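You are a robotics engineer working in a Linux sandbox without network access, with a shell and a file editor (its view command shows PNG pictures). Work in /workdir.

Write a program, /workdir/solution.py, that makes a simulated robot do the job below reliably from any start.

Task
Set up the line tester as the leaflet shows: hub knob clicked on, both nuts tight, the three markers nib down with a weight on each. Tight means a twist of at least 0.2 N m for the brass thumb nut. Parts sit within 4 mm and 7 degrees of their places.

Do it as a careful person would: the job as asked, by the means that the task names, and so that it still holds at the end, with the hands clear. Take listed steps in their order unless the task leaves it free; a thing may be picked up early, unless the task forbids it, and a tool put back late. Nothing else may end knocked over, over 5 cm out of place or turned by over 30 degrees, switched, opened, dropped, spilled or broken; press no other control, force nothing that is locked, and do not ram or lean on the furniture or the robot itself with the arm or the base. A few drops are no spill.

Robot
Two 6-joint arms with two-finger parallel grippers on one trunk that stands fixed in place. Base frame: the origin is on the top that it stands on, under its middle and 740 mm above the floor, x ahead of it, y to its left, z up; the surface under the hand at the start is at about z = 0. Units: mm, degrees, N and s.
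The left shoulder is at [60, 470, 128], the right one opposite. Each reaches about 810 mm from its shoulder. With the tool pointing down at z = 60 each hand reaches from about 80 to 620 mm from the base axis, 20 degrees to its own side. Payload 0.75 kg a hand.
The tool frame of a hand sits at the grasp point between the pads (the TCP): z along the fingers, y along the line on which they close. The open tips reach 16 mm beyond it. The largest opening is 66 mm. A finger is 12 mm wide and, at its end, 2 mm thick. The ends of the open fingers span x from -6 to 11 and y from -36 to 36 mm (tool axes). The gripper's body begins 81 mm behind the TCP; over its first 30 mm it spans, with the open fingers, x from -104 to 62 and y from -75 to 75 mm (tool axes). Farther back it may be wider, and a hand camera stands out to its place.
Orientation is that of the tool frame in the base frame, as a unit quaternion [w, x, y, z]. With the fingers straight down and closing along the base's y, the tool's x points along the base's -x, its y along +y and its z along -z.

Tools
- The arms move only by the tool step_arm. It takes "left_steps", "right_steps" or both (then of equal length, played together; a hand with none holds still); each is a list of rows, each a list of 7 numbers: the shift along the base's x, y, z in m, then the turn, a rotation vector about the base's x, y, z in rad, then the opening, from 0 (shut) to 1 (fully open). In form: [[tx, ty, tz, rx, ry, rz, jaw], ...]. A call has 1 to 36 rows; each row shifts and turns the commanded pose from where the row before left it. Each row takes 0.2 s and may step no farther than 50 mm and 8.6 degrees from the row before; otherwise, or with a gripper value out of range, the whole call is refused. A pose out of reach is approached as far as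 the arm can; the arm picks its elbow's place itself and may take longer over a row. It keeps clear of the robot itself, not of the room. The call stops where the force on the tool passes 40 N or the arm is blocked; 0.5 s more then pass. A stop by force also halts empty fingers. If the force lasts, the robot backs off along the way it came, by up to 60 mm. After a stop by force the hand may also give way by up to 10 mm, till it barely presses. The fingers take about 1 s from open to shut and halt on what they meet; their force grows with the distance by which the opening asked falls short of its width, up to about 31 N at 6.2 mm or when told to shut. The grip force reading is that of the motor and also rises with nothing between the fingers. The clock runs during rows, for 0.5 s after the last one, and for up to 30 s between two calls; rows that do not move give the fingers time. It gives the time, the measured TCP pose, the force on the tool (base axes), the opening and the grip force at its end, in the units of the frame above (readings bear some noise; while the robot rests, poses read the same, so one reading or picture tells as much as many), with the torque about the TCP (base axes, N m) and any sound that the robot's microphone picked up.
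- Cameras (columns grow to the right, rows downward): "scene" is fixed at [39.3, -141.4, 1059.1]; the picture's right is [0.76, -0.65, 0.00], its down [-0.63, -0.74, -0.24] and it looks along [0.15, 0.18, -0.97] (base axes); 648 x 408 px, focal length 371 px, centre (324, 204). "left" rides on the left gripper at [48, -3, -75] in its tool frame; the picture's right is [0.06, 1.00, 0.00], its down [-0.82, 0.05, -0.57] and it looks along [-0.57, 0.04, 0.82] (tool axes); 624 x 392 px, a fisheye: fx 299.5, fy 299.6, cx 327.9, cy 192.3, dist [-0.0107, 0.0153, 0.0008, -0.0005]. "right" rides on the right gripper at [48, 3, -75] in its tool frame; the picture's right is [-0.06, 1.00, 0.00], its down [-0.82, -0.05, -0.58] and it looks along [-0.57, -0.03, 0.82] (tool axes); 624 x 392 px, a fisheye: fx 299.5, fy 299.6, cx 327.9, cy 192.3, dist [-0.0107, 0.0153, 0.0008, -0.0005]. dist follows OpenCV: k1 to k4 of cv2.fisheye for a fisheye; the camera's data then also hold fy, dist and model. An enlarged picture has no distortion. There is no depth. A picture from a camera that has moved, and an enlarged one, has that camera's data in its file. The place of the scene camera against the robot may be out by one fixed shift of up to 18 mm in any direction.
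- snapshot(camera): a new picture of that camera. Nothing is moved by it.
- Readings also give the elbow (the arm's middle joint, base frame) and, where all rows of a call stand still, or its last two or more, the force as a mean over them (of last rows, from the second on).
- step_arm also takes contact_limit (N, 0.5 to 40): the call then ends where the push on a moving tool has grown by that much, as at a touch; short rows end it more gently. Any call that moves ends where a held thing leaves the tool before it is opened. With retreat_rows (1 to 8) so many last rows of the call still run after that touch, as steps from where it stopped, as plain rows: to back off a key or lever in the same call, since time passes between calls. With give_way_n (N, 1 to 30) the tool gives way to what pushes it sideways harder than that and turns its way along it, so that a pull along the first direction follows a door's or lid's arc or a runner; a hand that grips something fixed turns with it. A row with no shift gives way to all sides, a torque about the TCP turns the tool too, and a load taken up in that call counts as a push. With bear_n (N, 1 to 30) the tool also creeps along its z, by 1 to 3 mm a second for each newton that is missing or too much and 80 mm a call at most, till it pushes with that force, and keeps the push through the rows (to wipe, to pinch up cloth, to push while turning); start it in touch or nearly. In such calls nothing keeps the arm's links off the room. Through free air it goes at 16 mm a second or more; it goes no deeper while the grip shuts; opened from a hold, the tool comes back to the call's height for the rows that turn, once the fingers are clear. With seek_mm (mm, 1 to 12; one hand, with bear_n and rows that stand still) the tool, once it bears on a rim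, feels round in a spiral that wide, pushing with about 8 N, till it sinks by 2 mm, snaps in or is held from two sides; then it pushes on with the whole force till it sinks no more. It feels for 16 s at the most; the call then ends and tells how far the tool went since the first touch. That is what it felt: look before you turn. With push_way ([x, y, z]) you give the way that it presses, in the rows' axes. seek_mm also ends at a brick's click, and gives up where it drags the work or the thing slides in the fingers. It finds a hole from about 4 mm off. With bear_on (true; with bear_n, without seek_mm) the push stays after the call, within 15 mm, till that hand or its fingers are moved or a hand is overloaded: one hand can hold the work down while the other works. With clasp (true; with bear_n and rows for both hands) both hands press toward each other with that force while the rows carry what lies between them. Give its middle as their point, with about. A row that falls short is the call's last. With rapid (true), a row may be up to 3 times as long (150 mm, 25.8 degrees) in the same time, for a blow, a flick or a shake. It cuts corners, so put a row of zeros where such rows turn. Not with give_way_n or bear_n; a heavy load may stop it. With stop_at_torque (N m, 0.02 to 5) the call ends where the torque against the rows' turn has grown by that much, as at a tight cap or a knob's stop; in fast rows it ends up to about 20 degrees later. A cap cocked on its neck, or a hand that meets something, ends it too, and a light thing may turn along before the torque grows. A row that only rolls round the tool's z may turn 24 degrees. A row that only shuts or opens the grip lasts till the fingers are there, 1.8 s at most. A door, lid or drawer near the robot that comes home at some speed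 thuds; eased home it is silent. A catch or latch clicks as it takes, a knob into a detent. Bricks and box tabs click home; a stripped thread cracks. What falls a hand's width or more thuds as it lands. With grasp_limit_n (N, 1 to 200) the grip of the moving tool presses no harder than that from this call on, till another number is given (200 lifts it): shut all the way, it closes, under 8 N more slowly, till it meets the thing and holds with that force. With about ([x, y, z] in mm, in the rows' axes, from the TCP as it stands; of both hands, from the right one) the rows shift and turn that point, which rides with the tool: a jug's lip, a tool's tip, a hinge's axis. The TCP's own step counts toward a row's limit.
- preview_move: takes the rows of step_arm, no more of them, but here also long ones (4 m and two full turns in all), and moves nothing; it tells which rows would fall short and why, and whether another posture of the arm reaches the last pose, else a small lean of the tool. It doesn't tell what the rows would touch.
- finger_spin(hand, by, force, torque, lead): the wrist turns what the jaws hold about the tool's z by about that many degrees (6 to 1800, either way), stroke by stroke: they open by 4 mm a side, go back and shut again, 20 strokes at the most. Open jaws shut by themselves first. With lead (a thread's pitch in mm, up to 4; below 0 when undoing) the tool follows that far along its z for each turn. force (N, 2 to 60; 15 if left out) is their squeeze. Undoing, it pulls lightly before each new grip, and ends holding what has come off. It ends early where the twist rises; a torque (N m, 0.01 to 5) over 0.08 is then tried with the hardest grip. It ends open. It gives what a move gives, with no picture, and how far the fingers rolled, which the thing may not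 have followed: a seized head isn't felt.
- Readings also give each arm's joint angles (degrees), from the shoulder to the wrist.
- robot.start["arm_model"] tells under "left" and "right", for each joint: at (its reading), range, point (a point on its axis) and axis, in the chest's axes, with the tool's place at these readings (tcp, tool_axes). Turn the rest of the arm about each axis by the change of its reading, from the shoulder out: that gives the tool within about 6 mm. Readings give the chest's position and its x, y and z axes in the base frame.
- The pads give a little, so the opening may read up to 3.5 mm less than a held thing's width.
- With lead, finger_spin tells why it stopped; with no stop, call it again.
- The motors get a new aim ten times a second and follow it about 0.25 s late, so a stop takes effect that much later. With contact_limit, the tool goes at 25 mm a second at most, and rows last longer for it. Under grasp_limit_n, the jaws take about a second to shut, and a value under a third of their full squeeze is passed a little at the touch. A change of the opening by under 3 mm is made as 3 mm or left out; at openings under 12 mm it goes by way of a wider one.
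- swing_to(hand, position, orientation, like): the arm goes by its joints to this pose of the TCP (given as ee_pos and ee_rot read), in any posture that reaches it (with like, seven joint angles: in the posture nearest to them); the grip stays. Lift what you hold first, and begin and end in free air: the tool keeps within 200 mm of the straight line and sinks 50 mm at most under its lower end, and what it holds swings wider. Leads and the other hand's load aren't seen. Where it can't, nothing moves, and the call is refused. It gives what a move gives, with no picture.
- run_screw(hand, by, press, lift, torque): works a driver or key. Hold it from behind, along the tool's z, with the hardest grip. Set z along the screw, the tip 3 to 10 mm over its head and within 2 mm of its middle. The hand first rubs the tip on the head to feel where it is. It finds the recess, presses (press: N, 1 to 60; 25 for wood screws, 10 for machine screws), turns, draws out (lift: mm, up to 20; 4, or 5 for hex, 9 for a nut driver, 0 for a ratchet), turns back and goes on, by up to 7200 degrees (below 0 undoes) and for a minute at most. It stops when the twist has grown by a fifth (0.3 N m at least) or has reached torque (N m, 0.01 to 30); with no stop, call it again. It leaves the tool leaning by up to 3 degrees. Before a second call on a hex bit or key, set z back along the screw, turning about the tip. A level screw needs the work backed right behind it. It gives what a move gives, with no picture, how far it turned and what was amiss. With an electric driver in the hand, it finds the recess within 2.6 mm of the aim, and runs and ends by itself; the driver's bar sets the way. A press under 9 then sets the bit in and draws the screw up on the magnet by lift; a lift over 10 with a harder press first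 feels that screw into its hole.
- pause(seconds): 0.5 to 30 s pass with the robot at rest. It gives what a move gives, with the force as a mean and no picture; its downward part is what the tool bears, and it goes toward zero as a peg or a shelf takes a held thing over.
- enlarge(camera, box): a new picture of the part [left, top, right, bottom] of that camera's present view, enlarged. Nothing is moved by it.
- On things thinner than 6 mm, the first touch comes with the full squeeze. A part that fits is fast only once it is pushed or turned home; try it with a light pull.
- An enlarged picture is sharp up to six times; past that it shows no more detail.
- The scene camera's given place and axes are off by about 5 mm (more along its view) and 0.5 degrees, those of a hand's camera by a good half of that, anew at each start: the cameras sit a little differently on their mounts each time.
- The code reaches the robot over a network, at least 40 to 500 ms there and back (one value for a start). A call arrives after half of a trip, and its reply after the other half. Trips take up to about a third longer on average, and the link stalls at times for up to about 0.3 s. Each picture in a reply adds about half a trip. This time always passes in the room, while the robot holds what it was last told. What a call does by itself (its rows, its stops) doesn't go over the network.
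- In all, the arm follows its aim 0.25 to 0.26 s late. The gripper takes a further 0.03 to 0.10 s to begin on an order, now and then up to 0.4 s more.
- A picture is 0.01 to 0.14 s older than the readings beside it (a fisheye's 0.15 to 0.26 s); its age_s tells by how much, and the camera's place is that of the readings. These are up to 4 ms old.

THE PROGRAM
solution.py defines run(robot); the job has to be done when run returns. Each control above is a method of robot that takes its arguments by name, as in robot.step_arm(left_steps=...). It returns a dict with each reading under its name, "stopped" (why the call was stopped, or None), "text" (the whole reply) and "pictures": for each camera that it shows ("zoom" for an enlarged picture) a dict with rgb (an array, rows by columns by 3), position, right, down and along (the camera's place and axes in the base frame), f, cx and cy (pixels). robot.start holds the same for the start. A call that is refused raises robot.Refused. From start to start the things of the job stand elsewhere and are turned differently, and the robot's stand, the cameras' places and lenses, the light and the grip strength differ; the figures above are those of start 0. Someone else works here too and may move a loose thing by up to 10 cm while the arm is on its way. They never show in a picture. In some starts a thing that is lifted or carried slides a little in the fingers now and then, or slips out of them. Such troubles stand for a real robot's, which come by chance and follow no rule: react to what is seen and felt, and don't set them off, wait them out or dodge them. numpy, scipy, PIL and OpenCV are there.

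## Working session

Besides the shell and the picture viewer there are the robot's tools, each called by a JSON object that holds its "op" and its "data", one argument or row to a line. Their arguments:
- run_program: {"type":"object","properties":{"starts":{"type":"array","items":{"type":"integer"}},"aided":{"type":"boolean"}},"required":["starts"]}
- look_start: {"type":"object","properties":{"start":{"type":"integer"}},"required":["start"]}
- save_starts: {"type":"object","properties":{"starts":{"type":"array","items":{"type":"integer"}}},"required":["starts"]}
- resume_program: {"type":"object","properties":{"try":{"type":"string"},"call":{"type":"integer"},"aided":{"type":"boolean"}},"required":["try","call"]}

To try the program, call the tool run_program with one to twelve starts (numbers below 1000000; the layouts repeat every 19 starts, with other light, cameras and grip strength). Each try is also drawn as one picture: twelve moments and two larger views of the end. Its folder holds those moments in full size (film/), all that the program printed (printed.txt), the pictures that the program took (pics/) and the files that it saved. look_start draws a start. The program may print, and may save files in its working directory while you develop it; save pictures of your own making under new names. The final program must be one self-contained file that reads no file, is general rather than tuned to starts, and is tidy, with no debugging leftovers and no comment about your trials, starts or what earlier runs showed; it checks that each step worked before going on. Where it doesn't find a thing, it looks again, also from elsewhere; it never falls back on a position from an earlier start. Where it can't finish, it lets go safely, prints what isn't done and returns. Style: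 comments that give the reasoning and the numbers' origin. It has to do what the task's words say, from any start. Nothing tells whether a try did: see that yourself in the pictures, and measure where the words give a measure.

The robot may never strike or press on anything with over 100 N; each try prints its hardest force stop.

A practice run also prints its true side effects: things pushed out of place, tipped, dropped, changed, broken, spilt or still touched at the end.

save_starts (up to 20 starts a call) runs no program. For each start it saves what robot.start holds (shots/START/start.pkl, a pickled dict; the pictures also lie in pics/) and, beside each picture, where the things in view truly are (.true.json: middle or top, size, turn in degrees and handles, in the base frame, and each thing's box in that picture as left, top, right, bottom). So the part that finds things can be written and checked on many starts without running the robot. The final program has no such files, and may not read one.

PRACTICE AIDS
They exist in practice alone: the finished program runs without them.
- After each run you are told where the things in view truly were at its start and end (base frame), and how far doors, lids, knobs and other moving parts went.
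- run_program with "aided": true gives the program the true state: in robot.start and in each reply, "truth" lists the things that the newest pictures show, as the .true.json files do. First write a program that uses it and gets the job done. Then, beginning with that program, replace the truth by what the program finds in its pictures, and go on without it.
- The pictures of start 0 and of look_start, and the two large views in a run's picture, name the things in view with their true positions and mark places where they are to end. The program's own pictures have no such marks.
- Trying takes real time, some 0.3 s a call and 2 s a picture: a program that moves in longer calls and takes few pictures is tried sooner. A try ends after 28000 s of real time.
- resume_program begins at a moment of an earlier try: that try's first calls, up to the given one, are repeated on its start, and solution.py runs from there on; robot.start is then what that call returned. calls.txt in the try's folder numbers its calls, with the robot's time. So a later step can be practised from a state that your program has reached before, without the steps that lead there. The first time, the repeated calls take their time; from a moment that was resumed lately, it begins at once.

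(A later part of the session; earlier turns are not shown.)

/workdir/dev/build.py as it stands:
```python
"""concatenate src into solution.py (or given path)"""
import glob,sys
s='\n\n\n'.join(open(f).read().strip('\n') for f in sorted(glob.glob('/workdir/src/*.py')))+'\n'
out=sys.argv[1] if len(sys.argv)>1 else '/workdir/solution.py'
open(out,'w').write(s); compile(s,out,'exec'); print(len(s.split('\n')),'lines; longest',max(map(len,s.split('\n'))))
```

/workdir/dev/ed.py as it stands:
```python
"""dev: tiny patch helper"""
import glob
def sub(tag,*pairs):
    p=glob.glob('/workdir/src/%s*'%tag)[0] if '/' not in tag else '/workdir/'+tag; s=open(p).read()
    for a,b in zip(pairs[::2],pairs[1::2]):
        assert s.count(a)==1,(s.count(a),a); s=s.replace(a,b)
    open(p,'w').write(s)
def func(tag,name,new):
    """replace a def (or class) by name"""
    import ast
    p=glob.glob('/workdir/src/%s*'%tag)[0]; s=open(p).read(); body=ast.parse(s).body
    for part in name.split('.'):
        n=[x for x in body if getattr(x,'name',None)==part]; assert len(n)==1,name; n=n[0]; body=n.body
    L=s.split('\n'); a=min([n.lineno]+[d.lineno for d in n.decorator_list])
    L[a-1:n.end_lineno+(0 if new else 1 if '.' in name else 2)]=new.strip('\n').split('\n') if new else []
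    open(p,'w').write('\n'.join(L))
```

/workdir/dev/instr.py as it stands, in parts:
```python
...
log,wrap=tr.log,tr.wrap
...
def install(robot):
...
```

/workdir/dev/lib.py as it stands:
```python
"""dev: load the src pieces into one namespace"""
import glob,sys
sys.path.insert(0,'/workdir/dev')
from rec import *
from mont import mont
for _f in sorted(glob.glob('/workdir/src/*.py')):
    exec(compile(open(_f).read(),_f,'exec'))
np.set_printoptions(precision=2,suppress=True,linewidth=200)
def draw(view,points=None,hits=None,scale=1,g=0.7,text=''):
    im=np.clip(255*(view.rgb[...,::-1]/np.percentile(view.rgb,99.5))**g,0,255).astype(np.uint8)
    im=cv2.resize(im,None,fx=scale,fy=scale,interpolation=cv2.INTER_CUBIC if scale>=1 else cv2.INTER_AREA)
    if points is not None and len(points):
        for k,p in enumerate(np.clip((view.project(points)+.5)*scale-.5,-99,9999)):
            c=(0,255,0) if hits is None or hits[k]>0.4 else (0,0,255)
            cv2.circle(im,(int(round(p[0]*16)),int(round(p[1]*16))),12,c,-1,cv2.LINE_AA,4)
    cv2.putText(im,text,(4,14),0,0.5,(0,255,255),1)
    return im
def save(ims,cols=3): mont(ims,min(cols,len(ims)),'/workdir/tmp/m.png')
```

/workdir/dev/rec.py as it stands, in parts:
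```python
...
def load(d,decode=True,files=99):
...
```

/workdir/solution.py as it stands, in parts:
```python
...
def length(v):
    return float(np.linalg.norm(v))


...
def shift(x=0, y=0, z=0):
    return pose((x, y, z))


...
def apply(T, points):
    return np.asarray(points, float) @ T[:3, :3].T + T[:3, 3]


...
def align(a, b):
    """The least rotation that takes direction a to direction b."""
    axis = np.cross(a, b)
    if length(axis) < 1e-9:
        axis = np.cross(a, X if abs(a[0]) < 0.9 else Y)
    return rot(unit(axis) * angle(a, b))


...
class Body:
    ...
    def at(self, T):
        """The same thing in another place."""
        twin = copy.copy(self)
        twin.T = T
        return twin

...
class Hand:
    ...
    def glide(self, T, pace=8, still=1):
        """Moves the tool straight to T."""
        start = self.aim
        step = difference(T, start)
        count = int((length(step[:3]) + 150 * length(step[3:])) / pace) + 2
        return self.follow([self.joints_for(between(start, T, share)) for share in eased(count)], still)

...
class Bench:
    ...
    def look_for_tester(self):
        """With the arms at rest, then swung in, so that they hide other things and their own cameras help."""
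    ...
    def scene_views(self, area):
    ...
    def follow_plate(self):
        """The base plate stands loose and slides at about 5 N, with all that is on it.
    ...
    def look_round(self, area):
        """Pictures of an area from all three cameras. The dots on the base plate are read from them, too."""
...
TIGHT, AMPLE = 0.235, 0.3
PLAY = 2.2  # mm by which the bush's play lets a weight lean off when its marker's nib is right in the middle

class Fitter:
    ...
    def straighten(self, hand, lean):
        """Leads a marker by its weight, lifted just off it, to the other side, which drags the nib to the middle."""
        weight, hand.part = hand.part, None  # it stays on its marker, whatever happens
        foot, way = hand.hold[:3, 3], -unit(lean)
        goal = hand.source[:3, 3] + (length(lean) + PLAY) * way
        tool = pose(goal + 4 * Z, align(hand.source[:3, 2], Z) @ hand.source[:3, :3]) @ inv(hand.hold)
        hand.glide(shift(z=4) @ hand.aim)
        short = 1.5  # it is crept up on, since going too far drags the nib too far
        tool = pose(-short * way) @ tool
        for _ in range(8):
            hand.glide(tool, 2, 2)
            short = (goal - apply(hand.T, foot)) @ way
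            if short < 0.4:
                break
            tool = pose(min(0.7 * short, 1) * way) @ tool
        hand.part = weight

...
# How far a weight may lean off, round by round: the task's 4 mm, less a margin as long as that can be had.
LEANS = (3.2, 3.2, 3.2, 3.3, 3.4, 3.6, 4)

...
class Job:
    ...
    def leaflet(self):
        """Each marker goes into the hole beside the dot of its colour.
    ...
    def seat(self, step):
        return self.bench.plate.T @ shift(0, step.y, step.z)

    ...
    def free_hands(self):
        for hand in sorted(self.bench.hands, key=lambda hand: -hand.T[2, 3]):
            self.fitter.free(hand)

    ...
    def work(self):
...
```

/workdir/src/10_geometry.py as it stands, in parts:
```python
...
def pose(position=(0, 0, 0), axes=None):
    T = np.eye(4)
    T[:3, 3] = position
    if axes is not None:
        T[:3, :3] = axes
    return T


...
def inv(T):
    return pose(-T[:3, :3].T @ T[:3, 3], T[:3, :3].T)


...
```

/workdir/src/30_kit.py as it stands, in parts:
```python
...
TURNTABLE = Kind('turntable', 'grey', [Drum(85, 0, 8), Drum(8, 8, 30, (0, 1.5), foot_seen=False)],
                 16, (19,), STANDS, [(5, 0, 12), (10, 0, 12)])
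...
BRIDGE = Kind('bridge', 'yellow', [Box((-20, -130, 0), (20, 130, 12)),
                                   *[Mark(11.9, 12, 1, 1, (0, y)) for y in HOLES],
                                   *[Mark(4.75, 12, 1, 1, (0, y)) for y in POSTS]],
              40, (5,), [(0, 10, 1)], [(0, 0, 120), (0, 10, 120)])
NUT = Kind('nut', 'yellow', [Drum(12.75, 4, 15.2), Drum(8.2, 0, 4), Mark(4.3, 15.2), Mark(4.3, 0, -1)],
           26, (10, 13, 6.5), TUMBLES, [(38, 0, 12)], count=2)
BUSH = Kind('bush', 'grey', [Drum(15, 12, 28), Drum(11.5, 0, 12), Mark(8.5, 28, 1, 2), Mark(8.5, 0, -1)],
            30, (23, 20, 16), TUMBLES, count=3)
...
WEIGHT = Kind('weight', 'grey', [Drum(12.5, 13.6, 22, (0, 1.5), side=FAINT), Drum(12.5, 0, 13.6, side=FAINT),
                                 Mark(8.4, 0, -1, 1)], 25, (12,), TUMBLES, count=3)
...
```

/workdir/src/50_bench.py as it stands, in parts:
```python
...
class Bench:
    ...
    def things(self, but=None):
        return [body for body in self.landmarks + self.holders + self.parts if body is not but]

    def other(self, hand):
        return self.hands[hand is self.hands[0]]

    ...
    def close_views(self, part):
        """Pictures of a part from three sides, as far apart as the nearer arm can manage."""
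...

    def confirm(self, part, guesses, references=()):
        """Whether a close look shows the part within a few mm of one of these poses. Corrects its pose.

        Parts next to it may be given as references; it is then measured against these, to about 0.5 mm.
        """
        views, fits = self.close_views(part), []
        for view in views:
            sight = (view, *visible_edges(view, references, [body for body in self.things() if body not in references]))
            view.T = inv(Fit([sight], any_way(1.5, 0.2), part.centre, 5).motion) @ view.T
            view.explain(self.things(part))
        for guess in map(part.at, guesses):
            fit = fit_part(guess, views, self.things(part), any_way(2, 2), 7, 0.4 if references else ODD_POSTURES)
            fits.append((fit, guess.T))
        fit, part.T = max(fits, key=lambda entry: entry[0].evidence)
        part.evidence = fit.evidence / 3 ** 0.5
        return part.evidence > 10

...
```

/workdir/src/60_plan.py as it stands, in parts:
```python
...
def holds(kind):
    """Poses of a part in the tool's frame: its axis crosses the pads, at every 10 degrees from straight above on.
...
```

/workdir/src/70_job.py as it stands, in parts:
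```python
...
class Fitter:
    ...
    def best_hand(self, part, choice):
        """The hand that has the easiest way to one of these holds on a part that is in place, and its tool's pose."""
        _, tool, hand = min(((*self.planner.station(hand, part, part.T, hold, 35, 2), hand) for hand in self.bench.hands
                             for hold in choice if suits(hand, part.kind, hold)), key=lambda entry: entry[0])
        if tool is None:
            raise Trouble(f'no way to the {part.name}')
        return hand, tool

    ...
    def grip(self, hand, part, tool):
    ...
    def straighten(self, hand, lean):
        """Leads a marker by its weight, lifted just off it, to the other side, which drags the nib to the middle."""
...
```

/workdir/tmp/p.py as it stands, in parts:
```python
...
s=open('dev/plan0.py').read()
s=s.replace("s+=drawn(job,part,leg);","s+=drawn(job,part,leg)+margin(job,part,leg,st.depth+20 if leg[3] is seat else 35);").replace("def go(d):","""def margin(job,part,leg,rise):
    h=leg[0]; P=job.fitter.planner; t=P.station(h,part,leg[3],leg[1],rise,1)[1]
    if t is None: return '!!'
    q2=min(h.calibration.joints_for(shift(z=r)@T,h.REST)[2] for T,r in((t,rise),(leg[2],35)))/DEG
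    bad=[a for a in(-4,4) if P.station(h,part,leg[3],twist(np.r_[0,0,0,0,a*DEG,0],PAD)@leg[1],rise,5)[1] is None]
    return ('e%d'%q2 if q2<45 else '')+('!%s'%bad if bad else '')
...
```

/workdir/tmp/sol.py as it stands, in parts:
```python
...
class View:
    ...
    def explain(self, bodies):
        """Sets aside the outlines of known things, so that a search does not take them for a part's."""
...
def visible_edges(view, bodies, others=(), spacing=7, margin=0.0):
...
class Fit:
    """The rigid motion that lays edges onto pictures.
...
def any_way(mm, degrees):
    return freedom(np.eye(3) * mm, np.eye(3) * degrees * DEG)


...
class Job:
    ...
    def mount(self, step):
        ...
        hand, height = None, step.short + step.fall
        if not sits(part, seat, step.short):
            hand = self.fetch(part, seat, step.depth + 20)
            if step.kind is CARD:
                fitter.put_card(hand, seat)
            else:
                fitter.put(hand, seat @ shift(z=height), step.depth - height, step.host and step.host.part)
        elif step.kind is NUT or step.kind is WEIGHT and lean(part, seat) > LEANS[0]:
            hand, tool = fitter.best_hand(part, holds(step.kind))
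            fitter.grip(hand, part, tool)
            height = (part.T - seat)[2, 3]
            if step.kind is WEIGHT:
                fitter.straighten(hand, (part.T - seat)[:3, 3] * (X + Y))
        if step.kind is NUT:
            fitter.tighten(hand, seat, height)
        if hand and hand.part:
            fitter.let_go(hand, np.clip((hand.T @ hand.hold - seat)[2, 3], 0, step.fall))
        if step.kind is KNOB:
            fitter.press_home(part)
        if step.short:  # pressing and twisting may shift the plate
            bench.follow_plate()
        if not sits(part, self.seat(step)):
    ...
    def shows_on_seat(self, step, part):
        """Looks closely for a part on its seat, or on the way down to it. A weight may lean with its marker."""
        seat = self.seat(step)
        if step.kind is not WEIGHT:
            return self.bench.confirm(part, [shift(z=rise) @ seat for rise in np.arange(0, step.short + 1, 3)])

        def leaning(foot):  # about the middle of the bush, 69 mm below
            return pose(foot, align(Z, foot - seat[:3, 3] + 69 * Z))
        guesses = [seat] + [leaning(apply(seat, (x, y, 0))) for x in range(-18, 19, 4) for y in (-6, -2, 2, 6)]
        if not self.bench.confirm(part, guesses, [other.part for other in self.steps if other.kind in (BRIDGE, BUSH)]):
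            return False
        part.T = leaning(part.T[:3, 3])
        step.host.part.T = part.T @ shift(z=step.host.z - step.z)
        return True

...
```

View /workdir/tmp/m.png

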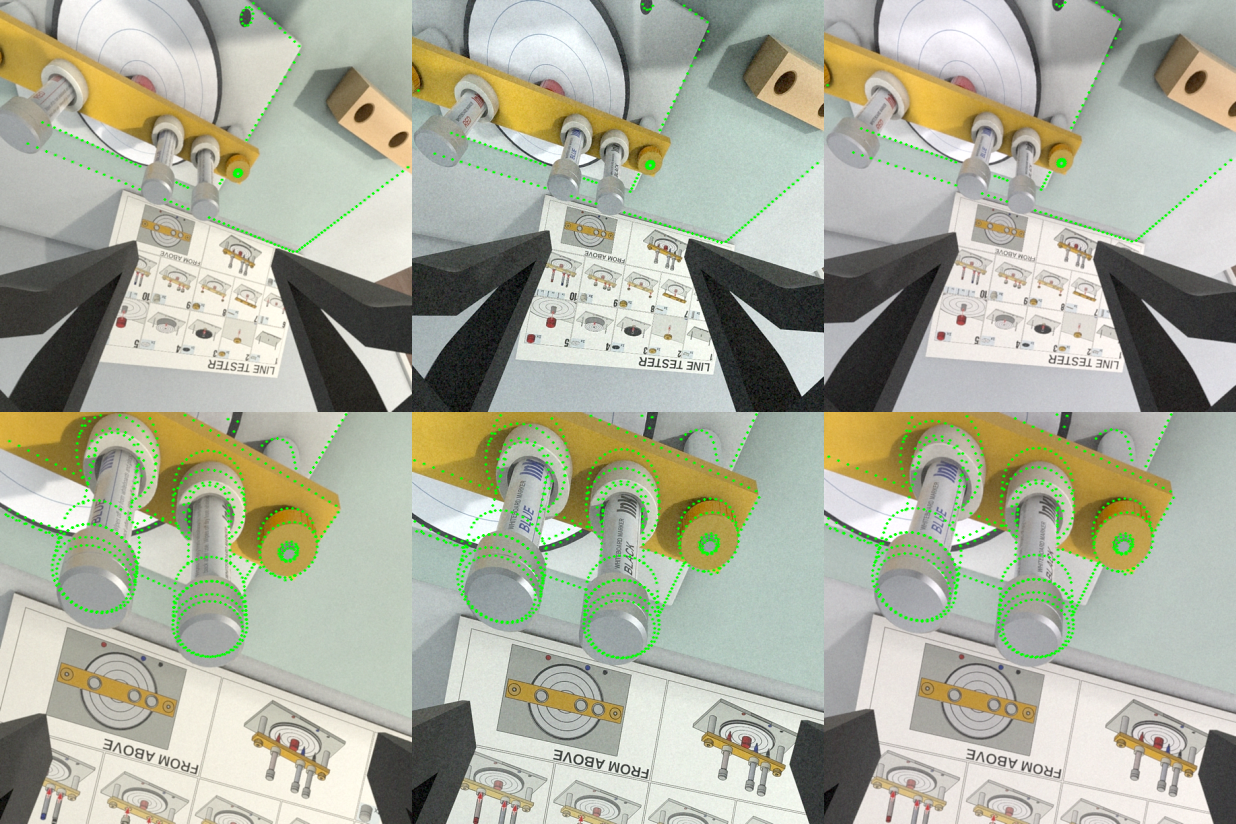

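```bash
cd /workdir && cp -r src tmp/src_ctx10 && cat dev/instr.py && cat > tmp/e1.py <<'E'
from ed import *
sub('50','''    def confirm(self, part, guesses, references=()):
        """Whether a close look shows the part within a few mm of one of these poses. Corrects its pose.

        Parts next to it may be given as references; it is then measured against these, to about 0.5 mm.
        """
        views, fits = self.close_views(part), []
        for view in views:
            sight = (view, *visible_edges(view, references, [body for body in self.things() if body not in references]))
            view.T = inv(Fit([sight], any_way(1.5, 0.2), part.centre, 5).motion) @ view.T
            view.explain(self.things(part))
''','''    def confirm(self, part, guesses, references=()):
        """Whether a close look shows the part within a few mm of one of these poses. Corrects its pose.

        references: groups of things by which the pictures are placed in turn, in the end to about 0.4 mm.
        """
        views, fits = self.close_views(part), []
        for view in views:
            for group in references:
                sight = (view, *visible_edges(view, group, self.things(), margin=1))
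                view.T = inv(Fit([sight], any_way(1.5, 0.3), part.centre, 5).motion) @ view.T
            view.explain(self.things(part))
''')
sub('80','''        if not self.bench.confirm(part, guesses, [other.part for other in self.steps if other.kind in (BRIDGE, BUSH)]):
            return False
''','''        # The bridge and its bushes show best, but have 1 mm of play on the plate; the nuts have none.
        references = [[self.bench.plate, *(other.part for other in self.steps if other.kind in kinds)]
                      for kinds in ((TURNTABLE, BRIDGE, BUSH, NUT), (NUT,))]
        if not self.bench.confirm(part, guesses, references):
            return False
''','''            hand, tool = fitter.best_hand(part, holds(step.kind))
            fitter.grip(hand, part, tool)
            height = (part.T - seat)[2, 3]
            if step.kind is WEIGHT:
                fitter.straighten(hand, (part.T - seat)[:3, 3] * (X + Y))
''','''            off = (part.T - seat)[:3, 3] * (X + Y)
            hand, tool = fitter.best_hand(part, holds(step.kind))
            fitter.grip(hand, part, tool)
            height = (part.T - seat)[2, 3]
            if step.kind is WEIGHT:
                fitter.straighten(hand, off)
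''')
E
dev/py tmp/e1.py; tail -3 runs/038_start53/calls.txt runs/037_start47/calls.txt runs/038_start52/calls.txt 2>/dev/null; for r in 038_start53 037_start47 038_start52; do tail -n1 runs/$r/calls.txt; done
```

```text
"""dev only: logging wrappers + checkpoints"""
import sys; sys.path.insert(0,'/workdir/dev')
from lib import *
import lib, mytrace as tr, os, re
log,wrap=tr.log,tr.wrap
S=np.array([1,1,1,1/DEG,1/DEG,1/DEG]); G={}
def f(v): return '['+' '.join('%.1f'%x for x in v)+']'
def tilt(T): return angle(T[:3,2],Z)/DEG
def vs_truth(part):
    B=G['bench']; off=np.array([359,-30 if B.frame[1,3]<20 else 70,0]); c=apply(inv(B.frame),part.centre)+off
    m=[(length(c-t['centre']),i,t) for i,t in enumerate(G.get('truth') or []) if part.name.split()[-1] in t['name']]
    s='%s rig%s t%.1f'%(part.name,f(c-off),tilt(part.T))
    if m and min(m)[0]<150: t=min(m)[2]; s+=' (err%s true t%d)'%(f(c-t['centre']),t['tilt'])
    return s
def brief(ps): return '; '.join('%s %s t%d e%d'%(p.name.split()[-1][:4],str(np.round(apply(inv(G['bench'].frame),p.centre)).astype(int).tolist()).replace(' ',''),tilt(p.T)+.5,p.evidence) for p in ps)
def extra(text): return ' | '.join(l for l in text.split('\n') if l and not re.match(r'(time|stops so far|left_|right_|chest|\w+ joints allow)',l))[:400]
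def install(robot):
    rb=tr.Tr.rb=Rec(robot); put=rb._put
    def _put(name,k,r,dt):
        if isinstance(r,dict):
            if r.get('pictures'): G['truth']=r.get('truth')
            if name in('step_arm','finger_spin','swing_to') and extra(r['text']): log('   TEXT',name,extra(r['text']))
        elif isinstance(r,str): log('   ',name,r[:200])
        put(name,k,r,dt)
    rb._put=_put
    if G.get('done'): return rb
    G['done']=1
    wrap(Bench,'__init__',lambda r,b,s,*a: G.update(bench=s))
    def reg(r,b,s,v,d): log('   reg',r and '%.2f/%d'%(r.share,r.count),f(apply(v.T@inv(b),d[0])-d[0]),f(difference(v.T,b)[3:]/DEG))
    wrap(Bench,'register',reg,lambda s,v,d:v.T)
    wrap(Bench,'route',lambda r,b,s,h,g: r[1]>0 and log('   route',h.side,len(r[0]),'short',round(r[1],1)))
    wrap(Hand,'follow',lambda r,b,s,*a,**k: tr.Tr.rb.note('ctl',(s.side,s.wanted,s.heading,s.trim,s.q)))
    wrap(Hand,'approach',lambda r,b,s,*a,**k: log('     appr',f(r*S)))
    wrap(Hand,'glide',lambda r,b,s,T,*a,**k: log('     glide',f(difference(s.T,T)*S),'F',f(r[s.side+'_wrist_force'])))
    wrap(Hand,'set_jaw',lambda r,b,s,o: log('     jaw',o,s.width,r[s.side+'_grip_force']))
    wrap(Hand,'find_own_fingers',lambda r,b,s: log('   fingers',r,f(difference(inv(s.given_mount)@s.mount,np.eye(4))*S)))
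    def vi(r,b,s,p): s.call=tr.Tr.rb.n
    wrap(View,'__init__',vi)
    wrap(Bench,'find_tester',lambda r,b,s,v: log('tester',r,r and f(s.frame[:3,3])))
    def fp(r,b,s,views,kinds,area,seldom=False,suspect=None):
        near=suspect and (suspect.name,suspect.T,suspect.evidence)
        if views is not G.get('views'): G['views']=views; tr.Tr.rb.note('survey',(s.frame,[(v.call,v.T,[(b.size,b.T) for b in v.screens]) for v in views],near,[(p.name,p.T,p.mounted) for p in s.parts[:b]]))
        if r: log('  found',len(r),brief(r[:4]) if near is not None or len(kinds)<3 else '')
    wrap(Bench,"identify",lambda r,b,s,v,a: log('PARTS',brief([p for p in s.parts if not p.mounted]),'| missing',[k.name for k in FLAT+SMALL if s.missing(k)]))
    wrap(Bench,'inspect',None,lambda s,p: log(' inspect',brief([p])))
    wrap(Bench,'find_parts',fp,lambda s,*a,**k:len(s.parts))
    fit0=lib.refit
    def fitp(part,view,*a,**k):
        r=fit0(part,view,*a,**k); G['fit']=(r,[view],part.T); return r
    lib.refit=fitp
    wrap(Fitter,'watch_card',lambda r,b,s,h,*a,**k: log('  watch',keep('w',h.part),'w',h.width,'moved',f(h.hold[:3,3]-b[:3,3]),f(difference(h.hold,b)[3:]/DEG),vs_truth(h.part)),lambda s,h,*a,**k:h.hold)
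    wrap(Fitter,'lower',lambda r,b,s,h,t,d,p: log('  lower',r,f(apply(h.T,p)-apply(t,p)),'calls',tr.Tr.rb.n-b),lambda *a:tr.Tr.rb.n)
    wrap(Job,'mount',lambda r,b,s,st: (log('MOUNTED',st.kind.name),checkpoint(s,str(s.steps.index(st)+1))),lambda s,st: log('STEP',s.steps.index(st)+1,st.kind.name))
    def keep(tag,part):
        r,views,T=G['fit']; v=views[-1]; p,t=visible_edges(v,[part.at(T)],G['bench'].things(part),5,.7); tr.Tr.rb.note('fit',(v.call,v.T,p,t,tag,T)); return '%.2f/%d'%(r.share,r.count)
    wrap(Fitter,'measure',lambda r,b,s,h,p,*a,**k: log('  measure',keep('m',p),'moved',f(p.centre-b),vs_truth(p)),lambda s,h,p,*a,**k:p.centre)
    wrap(Fitter,'measure_hold',lambda r,b,s,h,*a,**k: log('  hold',keep('h',h.part),'w',h.width,'moved',f(apply(h.hold@inv(b),PAD)-PAD),f(difference(h.hold,b)[3:]/DEG),vs_truth(h.part)),lambda s,h,*a,**k:h.hold)
    def leg(r,b,s,p,seat,*a,**k):
        log(' leg',p.name,'cost %.1f'%r[0],*([r[1].side,'alpha %d'%(angle(r[2][:3,2],-Z)/DEG+.5),'tool tilt %d'%(180.5-tilt(r[3])),'seat' if r[4] is seat else 'via %s t%d'%(f(apply(inv(s.bench.frame),r[4][:3,3])),tilt(r[4]))] if len(r)>1 else []))
    wrap(Planner,'first_leg',leg)
    wrap(Fitter,'put',lambda r,b,s,h,*a,**k: log('  put','tool tilt %d'%(180.5-tilt(h.T)),'q',np.round(h.q/DEG).astype(int)))
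    wrap(Fitter,'card_has_sunk',lambda r,b,s,w,c,k: log('  sunk',r,vs_truth(c)))
    wrap(Bench,'confirm',lambda r,b,s,p,*a: log('  confirm',r,int(p.evidence),vs_truth(p)))
    wrap(Bench,'follow_plate',lambda r,b,s: log('   plate %.2f/%d'%(r.share,r.count),f(difference(r.motion@b,s.frame)[[0,1,5]]*S[[0,1,5]]),'MOVED' if b is not s.plate.T else ''),lambda s:s.plate.T)
    def leans():
        t=G.get('truth') or []; b=[x for x in t if 'bridge' in x['name']]; W=[x for x in t if 'weight' in x['name'] and x['centre'][2]>150]
        return ' '.join('%s t%d'%(np.array(x['centre']).astype(int),x['tilt']) for x in b+W)
    wrap(Job,'shows_on_seat',lambda r,b,s,st,p: log('  LEAN',r,f((p.T-s.seat(st))[:3,3]),'|',leans()))
    wrap(Fitter,'straighten',lambda r,b,s,h,l: log('  STRAIGHTEN',f(l),'went',f((h.T@h.hold-h.source)[:3,3])))
    wrap(Job,'begin',lambda r,b,s: checkpoint(s,'0'))
    wrap(Job,'review',lambda r,b,s,w: log('REVIEW',[bool(x.part) for x in s.steps[-3:]]))
    wrap(Job,'recover',None,lambda s,st: log('RECOVER'))
    wrap(Hand,'roll',lambda r,b,s,t,*a,**k: log('     roll %.0f'%(t/DEG),r,'twist %.2f'%s.twist,'foot',f((inv(G['bench'].frame)@s.T@s.hold)[:3,3])))
    wrap(Trouble,'__init__',lambda r,b,s,*a: log('TROUBLE',*a))
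    return rb
NAMES={k.name:k for k in FLAT+SMALL}
class P(pickle.Pickler):
    def persistent_id(s,o):
        if isinstance(o,Rec): return 'robot'
        if o is tr.Tr.rb.Refused: return 'refused'
        if isinstance(o,Kind) and o.kind is o: return o.name
class U(pickle.Unpickler):
    def persistent_load(s,k): return tr.Tr.rb if k=='robot' else getattr(tr.Tr.rb,'Refused',Trouble) if k=='refused' else NAMES[k]
def checkpoint(job,tag):
    with open('ck_%s.pkl'%tag,'wb') as fh: P(fh).dump(job)
    log('CHECKPOINT',tag)
def restore(path):
    job=U(open(path,'rb')).load(); G['bench']=job.bench
    for p in job.bench.parts:
        for k,v in p.kind.__dict__.items():
            if k not in('T','mounted','evidence'): setattr(p,k,v)
    import types; b=Bench.__new__(Bench); getattr(Bench.__init__,'__wrapped__',Bench.__init__)(b,types.SimpleNamespace(start=pickle.load(open('/workdir/shots/0/start.pkl','rb')))); job.bench.furniture=[Body([TOP,*WALLS],job.bench.frame)]+b.furniture[1:]
    B=job.bench; B.__dict__.setdefault('feared',[]); job.fitter.planner.__dict__.setdefault('failed',[])
    return job
834 1875.7 s step_arm
984 2486.2 s step_arm
785 1783.9 s step_arm
```

```bash
cd /workdir && cat > dev/tail.py <<'E'
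"""resume at the end of a finished run: review rounds, then forced straightening"""
import sys; sys.path.insert(0,'/workdir/dev')
import instr, lib
def run(robot):
    def begin(s):
        if s.steps: return
        B=s.bench; B.look_for_tester()
        for y,c in zip(lib.HOLES,('blue','red','grey')): B.dots[y,c]+=1
        s.steps=s.leaflet()
        for st in s.steps:
            st.part=st.kind.at(s.seat(st)); st.part.mounted=True; B.parts.append(st.part)
        B.scene_views(lib.NEAR); B.follow_plate(); B.look_round(lib.NEAR)
    robot.start['pictures']={c:robot.snapshot(camera=c)['pictures'][c] for c in ('left','right')}
    robot.start.setdefault('arm_model',lib.pickle.load(open('/workdir/shots/0/start.pkl','rb'))['arm_model'])
    rb=instr.install(robot); lib.Job.begin=begin
    job=lib.Job(rb); job.work()
    instr.log('FORCED'); lib.LEANS=(0,0,0,4); job.work(); job.free_hands()
E
cp dev/tail.py solution.py
```

```text
(no output)
```

{"op": "resume_program", "data": {
  "try": "038_start50",
  "call": 830,
  "aided": true
}}

```text
start 50: the program ran to its end; ended at 4103 s after 724 calls; force stops 0; side effects: none; picture: runs/039_start50/film.png
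truly, at the start (base frame, mm): bearing ring middle [174.0, -217.0, 11.0], turned -69.0 degrees; black turntable middle [407.0, 255.0, 24.0], turned 171.0 degrees; round test card middle [409.0, -300.0, 40.0], turned -90.0 degrees; spacer sleeve middle [224.0, -423.0, 29.0], turned -152.0 degrees; spacer sleeve middle [325.0, -440.0, 10.0], turned -1.0 degrees; yellow bridge middle [209.0, -30.0, 25.0], turned -90.0 degrees; guide bush middle [334.0, -207.0, 23.0], turned 89.0 degrees; black sample marker middle [268.0, 245.0, 82.0], turned -90.0 degrees; steel weight middle [207.0, 322.0, 20.0], turned -177.0 degrees; guide bush middle [285.0, -218.0, 23.0], turned 3.0 degrees; blue sample marker middle [268.0, 185.0, 82.0], turned -90.0 degrees; steel weight middle [214.0, 184.0, 20.0], turned 82.0 degrees; guide bush middle [187.0, -334.0, 23.0], turned -83.0 degrees; red sample marker middle [268.0, 305.0, 82.0], turned -90.0 degrees; steel weight middle [277.0, 148.0, 20.0], turned -6.0 degrees; red hub knob middle [296.0, -277.0, 21.0], turned 162.0 degrees
truly, at the end (base frame, mm): black turntable middle [359.0, -30.0, 44.0], turned -70.0 degrees; round test card middle [359.0, -30.0, 38.0], turned -141.0 degrees; spacer sleeve middle [359.0, 84.0, 50.0], turned -1.0 degrees; spacer sleeve middle [359.0, -144.0, 50.0], turned 77.0 degrees; yellow bridge middle [359.0, -31.0, 85.0], turned -90.0 degrees; guide bush middle [359.0, 3.0, 93.0], turned -17.0 degrees; black sample marker middle [358.0, 43.0, 108.0], turned 46.0 degrees; steel weight middle [356.0, 44.0, 173.0], turned -73.0 degrees; guide bush middle [359.0, -85.0, 93.0], turned -29.0 degrees; blue sample marker middle [360.0, 3.0, 108.0], turned -14.0 degrees; steel weight middle [359.0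, -83.0, 173.0], turned -24.0 degrees; guide bush middle [359.0, 43.0, 93.0], turned 108.0 degrees; red sample marker middle [359.0, -85.0, 108.0], turned 2.0 degrees; steel weight middle [362.0, 2.0, 173.0], turned -157.0 degrees; red hub knob middle [359.0, -30.0, 51.0], turned 116.0 degrees; brass thumb nut middle [359.0, -144.0, 98.0], turned 78.0 degrees
```

```bash
cd /workdir; grep -E "LEAN|STRAIGHTEN|REVIEW|FORCED|TROUBLE|plate|confirm" runs/039_start50/trace.txt | grep -v confirm | sed 's/\[359 -31  85\] t0//' | cut -c1-140
```

```text
  11 2496     plate 0.94/272 [-0.2 0.1 -0.1] 
 100 2614     plate 0.93/273 [-0.1 0.1 -0.1] 
 109 2630    LEAN True [0.3 2.9 0.1] |  [362  41 173] t2 [360 -89 173] t2 [359   7 173] t2
 120 2656    LEAN True [1.2 -3.4 0.2] |  [362  41 173] t2 [360 -89 173] t2 [359   7 173] t2
 132 2682    LEAN True [2.5 -2.8 0.4] |  [362  41 173] t2 [360 -89 173] t2 [359   7 173] t2
 132 2682  REVIEW [False, False, False]
 151 2778    STRAIGHTEN [0.3 2.9 0.0] went [0.0 -5.2 2.5]
 169 2851    STRAIGHTEN [1.2 -3.4 0.0] went [-3.5 5.4 1.3]
 187 2951    STRAIGHTEN [2.5 -2.8 0.0] went [-5.1 4.1 2.8]
 193 2963     plate 0.94/273 [-0.2 0.1 -0.1] 
 202 2981    LEAN True [2.1 -0.5 0.2] |  [357  46 173] t1 [355 -84 173] t2 [361   3 173] t1
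 213 3007    LEAN True [-3.3 1.2 0.4] |  [357  46 173] t1 [355 -84 173] t2 [361   3 173] t1
 225 3034    LEAN True [-2.0 1.3 -0.3] |  [357  46 173] t1 [355 -84 173] t2 [361   3 173] t1
 225 3034  REVIEW [True, False, True]
 239 3092    STRAIGHTEN [-3.3 1.2 0.0] went [5.3 -3.4 5.9]
 245 3105     plate 0.93/273 [-0.1 0.1 -0.1] 
 254 3122    LEAN True [2.9 -0.7 -0.4] |  [357  46 173] t2 [359 -88 173] t1 [362   3 173] t1
 265 3149    LEAN True [0.0 -2.8 0.4] |  [357  46 173] t2 [359 -88 173] t1 [362   3 173] t1
 276 3172    LEAN True [-2.2 1.4 0.5] |  [357  46 173] t2 [359 -88 173] t1 [362   3 173] t1
 276 3172  REVIEW [False, True, True]
 291 3257    STRAIGHTEN [2.9 -0.7 -0.0] went [-5.2 1.5 0.1]
 297 3275     plate 0.93/273 [-0.1 0.1 -0.1] 
 306 3292    LEAN True [-0.1 0.1 0.1] |  [356  46 173] t2 [359 -88 173] t1 [359   3 173] t0
 317 3318    LEAN True [-0.0 -2.8 0.5] |  [356  46 173] t2 [359 -88 173] t1 [359   3 173] t0
 328 3343    LEAN True [-2.7 1.4 0.5] |  [356  46 173] t2 [359 -88 173] t1 [359   3 173] t0
 328 3343  REVIEW [True, True, False]
 341 3413    STRAIGHTEN [-2.7 1.4 0.0] went [4.9 -1.8 4.8]
 346 3426     plate 0.94/273 [-0.1 0.1 -0.1] 
 355 3443    LEAN True [1.2 0.4 -0.0] |  [360  47 173] t2 [359 -88 173] t1 [360   4 173] t1
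 366 3469    LEAN True [0.2 -3.1 0.5] |  [360  47 173] t2 [359 -88 173] t1 [360   4 173] t1
 378 3496    LEAN True [0.5 1.9 0.2] |  [360  47 173] t2 [359 -88 173] t1 [360   4 173] t1
 378 3496  REVIEW [True, False, True]
 390 3546    STRAIGHTEN [0.2 -3.1 0.0] went [-1.2 5.5 5.0]
 395 3558     plate 0.94/273 [-0.1 0.1 -0.1] 
 404 3576    LEAN True [1.4 0.5 0.0] |  [360  47 173] t2 [358 -82 173] t2 [360   4 173] t1
 415 3605    LEAN True [-0.7 2.7 0.2] |  [360  47 173] t2 [358 -82 173] t2 [360   4 173] t1
 426 3630    LEAN True [0.5 1.9 0.2] |  [360  47 173] t2 [358 -82 173] t2 [360   4 173] t1
 426 3630  REVIEW [True, True, True]
 426 3630  FORCED
 428 3636     plate 0.93/272 [-0.1 0.1 -0.1] 
 437 3652    LEAN True [1.3 0.5 0.2] |  [360  47 173] t2 [358 -82 173] t2 [360   4 173] t1
 449 3679    LEAN True [-0.7 2.5 0.4] |  [360  47 173] t2 [358 -82 173] t2 [360   4 173] t1
 460 3703    LEAN True [0.5 2.0 0.3] |  [360  47 173] t2 [358 -82 173] t2 [360   4 173] t1
 460 3703  REVIEW [False, False, False]
 474 3753    STRAIGHTEN [1.3 0.5 0.0] went [-3.5 -2.0 2.8]
 488 3803    STRAIGHTEN [-0.7 2.5 0.0] went [2.1 -4.6 0.8]
 505 3887    STRAIGHTEN [0.5 2.0 0.0] went [-1.5 -3.9 2.9]
 511 3902     plate 0.93/272 [-0.1 0.1 -0.1] 
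 520 3919    LEAN True [-0.6 -2.0 0.1] |  [356  46 173] t2 [360 -84 173] t1 [358   1 173] t1
 531 3946    LEAN True [1.5 0.7 0.7] |  [356  46 173] t2 [360 -84 173] t1 [358   1 173] t1
 543 3973    LEAN True [-2.2 1.1 0.2] |  [356  46 173] t2 [360 -84 173] t1 [358   1 173] t1
 543 3973  REVIEW [False, False, False]
 563 4072    STRAIGHTEN [-0.6 -2.0 0.0] went [1.2 4.6 5.6]
 578 4126    STRAIGHTEN [1.5 0.7 0.0] went [-3.4 -1.9 2.3]
 597 4212    STRAIGHTEN [-2.2 1.1 0.0] went [3.7 -2.4 5.6]
 602 4225     plate 0.94/272 [-0.1 0.1 -0.1] 
 611 4243    LEAN True [1.9 1.6 0.2] |  [358  47 173] t2 [356 -85 173] t1 [361   5 173] t1
 622 4272    LEAN True [-2.3 0.1 0.1] |  [358  47 173] t2 [356 -85 173] t1 [361   5 173] t1
 634 4300    LEAN True [-0.7 2.0 0.3] |  [358  47 173] t2 [356 -85 173] t1 [361   5 173] t1
 634 4300  REVIEW [False, False, False]
 647 4350    STRAIGHTEN [1.9 1.6 0.0] went [-3.3 -2.7 2.5]
 665 4417    STRAIGHTEN [-2.3 0.1 0.0] went [4.1 -0.9 2.6]
 684 4485    STRAIGHTEN [-0.7 2.0 0.0] went [1.5 -4.0 4.6]
 689 4496     plate 0.93/273 [-0.1 0.1 -0.1] 
 698 4513    LEAN True [2.6 -1.0 0.1] |  [356  44 173] t2 [359 -83 173] t2 [362   2 173] t2
 709 4540    LEAN True [0.6 1.8 0.4] |  [356  44 173] t2 [359 -83 173] t2 [362   2 173] t2
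 721 4568    LEAN True [-2.5 -0.8 -0.2] |  [356  44 173] t2 [359 -83 173] t2 [362   2 173] t2
 721 4568  REVIEW [True, True, True]
```

```bash
cd /workdir && cat > tmp/e2.py <<'E'
from ed import *
sub('70','''        tool = pose(goal + 4 * Z, align(hand.source[:3, 2], Z) @ hand.source[:3, :3]) @ inv(hand.hold)
        hand.glide(shift(z=4) @ hand.aim)
        short = 1.5  # it is crept up on, since going too far drags the nib too far
        tool = pose(-short * way) @ tool
        for _ in range(8):
            hand.glide(tool, 2, 2)
            short = (goal - apply(hand.T, foot)) @ way
            if short < 0.4:
                break
            tool = pose(min(0.7 * short, 1) * way) @ tool
''','''        hand.glide(shift(z=5) @ hand.aim)
        # The last 2 mm are crept, since going too far drags the nib too far.
        tool = pose(goal - 2 * way + 5 * Z, align(hand.source[:3, 2], Z) @ hand.source[:3, :3]) @ inv(hand.hold)
        for _ in range(8):
            hand.glide(tool, 2, 2)
            short = (goal - apply(hand.T, foot)) * (X + Y)
            if short @ way < 0.4:
                break
            tool = pose(min(0.7, 1 / length(short)) * short) @ tool
''','PLAY = 2.2 ','PLAY = 1.5 ')
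E
dev/py tmp/e2.py; sed -i 's/LEANS=(0,0,0,4)/LEANS=(0,0,0,0,4)/' dev/tail.py; cp dev/tail.py solution.py
```

```text
(no output)
```

{"op": "resume_program", "data": {
  "try": "038_start50",
  "call": 830,
  "aided": true
}}

```text
start 50: the program ran to its end; ended at 3743 s after 613 calls; force stops 0; side effects: none; picture: runs/040_start50/film.png
truly, at the start (base frame, mm): bearing ring middle [174.0, -217.0, 11.0], turned -69.0 degrees; black turntable middle [407.0, 255.0, 24.0], turned 171.0 degrees; round test card middle [409.0, -300.0, 40.0], turned -90.0 degrees; spacer sleeve middle [224.0, -423.0, 29.0], turned -152.0 degrees; spacer sleeve middle [325.0, -440.0, 10.0], turned -1.0 degrees; yellow bridge middle [209.0, -30.0, 25.0], turned -90.0 degrees; guide bush middle [334.0, -207.0, 23.0], turned 89.0 degrees; black sample marker middle [268.0, 245.0, 82.0], turned -90.0 degrees; steel weight middle [207.0, 322.0, 20.0], turned -177.0 degrees; guide bush middle [285.0, -218.0, 23.0], turned 3.0 degrees; blue sample marker middle [268.0, 185.0, 82.0], turned -90.0 degrees; steel weight middle [214.0, 184.0, 20.0], turned 82.0 degrees; guide bush middle [187.0, -334.0, 23.0], turned -83.0 degrees; red sample marker middle [268.0, 305.0, 82.0], turned -90.0 degrees; steel weight middle [277.0, 148.0, 20.0], turned -6.0 degrees; red hub knob middle [296.0, -277.0, 21.0], turned 162.0 degrees
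truly, at the end (base frame, mm): black turntable middle [359.0, -30.0, 44.0], turned -69.0 degrees; round test card middle [359.0, -30.0, 38.0], turned -140.0 degrees; spacer sleeve middle [359.0, 84.0, 50.0], turned -1.0 degrees; spacer sleeve middle [359.0, -144.0, 50.0], turned 77.0 degrees; yellow bridge middle [359.0, -31.0, 85.0], turned -90.0 degrees; guide bush middle [359.0, 3.0, 93.0], turned -15.0 degrees; black sample marker middle [359.0, 45.0, 108.0], turned 45.0 degrees; steel weight middle [359.0, 47.0, 173.0], turned -72.0 degrees; guide bush middle [359.0, -85.0, 93.0], turned -27.0 degrees; blue sample marker middle [359.0, 2.0, 108.0], turned -11.0 degrees; steel weight middle [358.0, -83.0, 173.0], turned -22.0 degrees; guide bush middle [359.0, 44.0, 93.0], turned 106.0 degrees; red sample marker middle [358.0, -84.0, 108.0], turned -1.0 degrees; steel weight middle [360.0, 1.0, 173.0], turned -159.0 degrees; red hub knob middle [359.0, -30.0, 51.0], turned 117.0 degrees; brass thumb nut middle [359.0, -144.0, 98.0], turned 78.0 degrees
```

```bash
cd /workdir; grep -E "LEAN|STRAIGHTEN|REVIEW|FORCED|TROUBLE" runs/040_start50/trace.txt | sed 's/\[359 -31  85\] t0//' | cut -c1-140
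```

```text
 109  161    LEAN True [0.2 3.1 0.2] |  [362  41 173] t2 [360 -89 173] t2 [359   7 173] t2
 120  188    LEAN True [1.1 -3.4 0.1] |  [362  41 173] t2 [360 -89 173] t2 [359   7 173] t2
 132  215    LEAN True [2.6 -2.7 0.5] |  [362  41 173] t2 [360 -89 173] t2 [359   7 173] t2
 132  215  REVIEW [False, False, False]
 148  292    STRAIGHTEN [0.2 3.1 0.0] went [0.1 -4.5 3.5]
 164  350    STRAIGHTEN [1.1 -3.4 0.0] went [-1.3 4.7 4.9]
 181  409    STRAIGHTEN [2.6 -2.7 0.0] went [-3.7 3.2 3.2]
 196  438    LEAN True [1.9 0.9 0.2] |  [358  46 173] t1 [359 -83 173] t0 [361   4 173] t1
 207  464    LEAN True [0.4 1.5 0.1] |  [358  46 173] t1 [359 -83 173] t0 [361   4 173] t1
 219  490    LEAN True [-0.6 1.1 0.3] |  [358  46 173] t1 [359 -83 173] t0 [361   4 173] t1
 219  490  REVIEW [True, True, True]
 219  490  FORCED
 230  511    LEAN True [2.1 0.7 0.0] |  [358  46 173] t1 [359 -83 173] t0 [361   4 173] t1
 242  538    LEAN True [0.3 1.4 0.3] |  [358  46 173] t1 [359 -83 173] t0 [361   4 173] t1
 253  563    LEAN True [-0.8 1.2 0.3] |  [358  46 173] t1 [359 -83 173] t0 [361   4 173] t1
 253  563  REVIEW [False, False, False]
 272  649    STRAIGHTEN [2.1 0.7 0.0] went [-3.6 -1.1 0.1]
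 293  725    STRAIGHTEN [0.3 1.4 0.0] went [-1.2 -2.8 1.7]
 309  801    STRAIGHTEN [-0.8 1.2 0.0] went [2.5 -1.4 6.5]
 323  834    LEAN True [0.4 2.7 0.4] |  [361  47 173] t2 [358 -88 173] t1 [359   7 173] t2
 334  866    LEAN True [-0.6 -2.7 0.1] |  [361  47 173] t2 [358 -88 173] t1 [359   7 173] t2
 346  899    LEAN True [2.2 2.4 0.3] |  [361  47 173] t2 [358 -88 173] t1 [359   7 173] t2
 346  899  REVIEW [False, False, False]
 359  959    STRAIGHTEN [0.4 2.7 0.0] went [-0.5 -4.1 0.5]
 379 1055    STRAIGHTEN [-0.6 -2.7 0.0] went [0.9 4.0 3.0]
 398 1134    STRAIGHTEN [2.2 2.4 0.0] went [-3.1 -3.6 1.5]
 413 1168    LEAN True [1.7 -0.3 0.3] |  [358  47 173] t2 [359 -83 173] t1 [361   3 173] t1
 424 1197    LEAN True [-0.0 2.3 0.1] |  [358  47 173] t2 [359 -83 173] t1 [361   3 173] t1
 436 1227    LEAN True [-0.6 1.8 0.2] |  [358  47 173] t2 [359 -83 173] t1 [361   3 173] t1
 436 1227  REVIEW [False, False, False]
 454 1364    STRAIGHTEN [1.7 -0.3 0.0] went [-3.2 0.5 0.6]
 468 1425    STRAIGHTEN [-0.0 2.3 0.0] went [0.9 -3.7 3.6]
 485 1518    STRAIGHTEN [-0.6 1.8 0.0] went [0.4 -3.0 5.5]
 499 1556    LEAN True [3.4 0.0 -0.1] |  [358  46 173] t2 [361 -86 173] t1 [363   4 173] t2
 510 1587    LEAN True [1.7 -0.8 0.3] |  [358  46 173] t2 [361 -86 173] t1 [363   4 173] t2
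 522 1617    LEAN True [-1.3 1.5 0.3] |  [358  46 173] t2 [361 -86 173] t1 [363   4 173] t2
 522 1617  REVIEW [False, False, False]
 537 1702    STRAIGHTEN [3.4 0.0 -0.0] went [-4.8 0.2 0.4]
 552 1759    STRAIGHTEN [1.7 -0.8 0.0] went [-3.4 1.3 4.0]
 573 1863    STRAIGHTEN [-1.3 1.5 0.0] went [2.6 -3.1 7.3]
 587 1894    LEAN True [1.0 -2.2 0.2] |  [359  47 173] t2 [358 -83 173] t1 [360   1 173] t2
 598 1921    LEAN True [-1.3 1.8 0.3] |  [359  47 173] t2 [358 -83 173] t1 [360   1 173] t2
 610 1947    LEAN True [0.1 1.7 0.2] |  [359  47 173] t2 [358 -83 173] t1 [360   1 173] t2
 610 1947  REVIEW [True, True, True]
```

```bash
cd /workdir && cat > tmp/e3.py <<'E'
from ed import *
sub('80','LEANS = (3.2, 3.2, 3.2, 3.3, 3.4, 3.6, 4)','LEANS = (3, 3, 3, 3.1, 3.2, 3.3, 3.5, 4)')
E
dev/py tmp/e3.py && dev/py dev/build.py && cp solution.py tmp/solution_041.py
```

```text
2405 lines; longest 120
```

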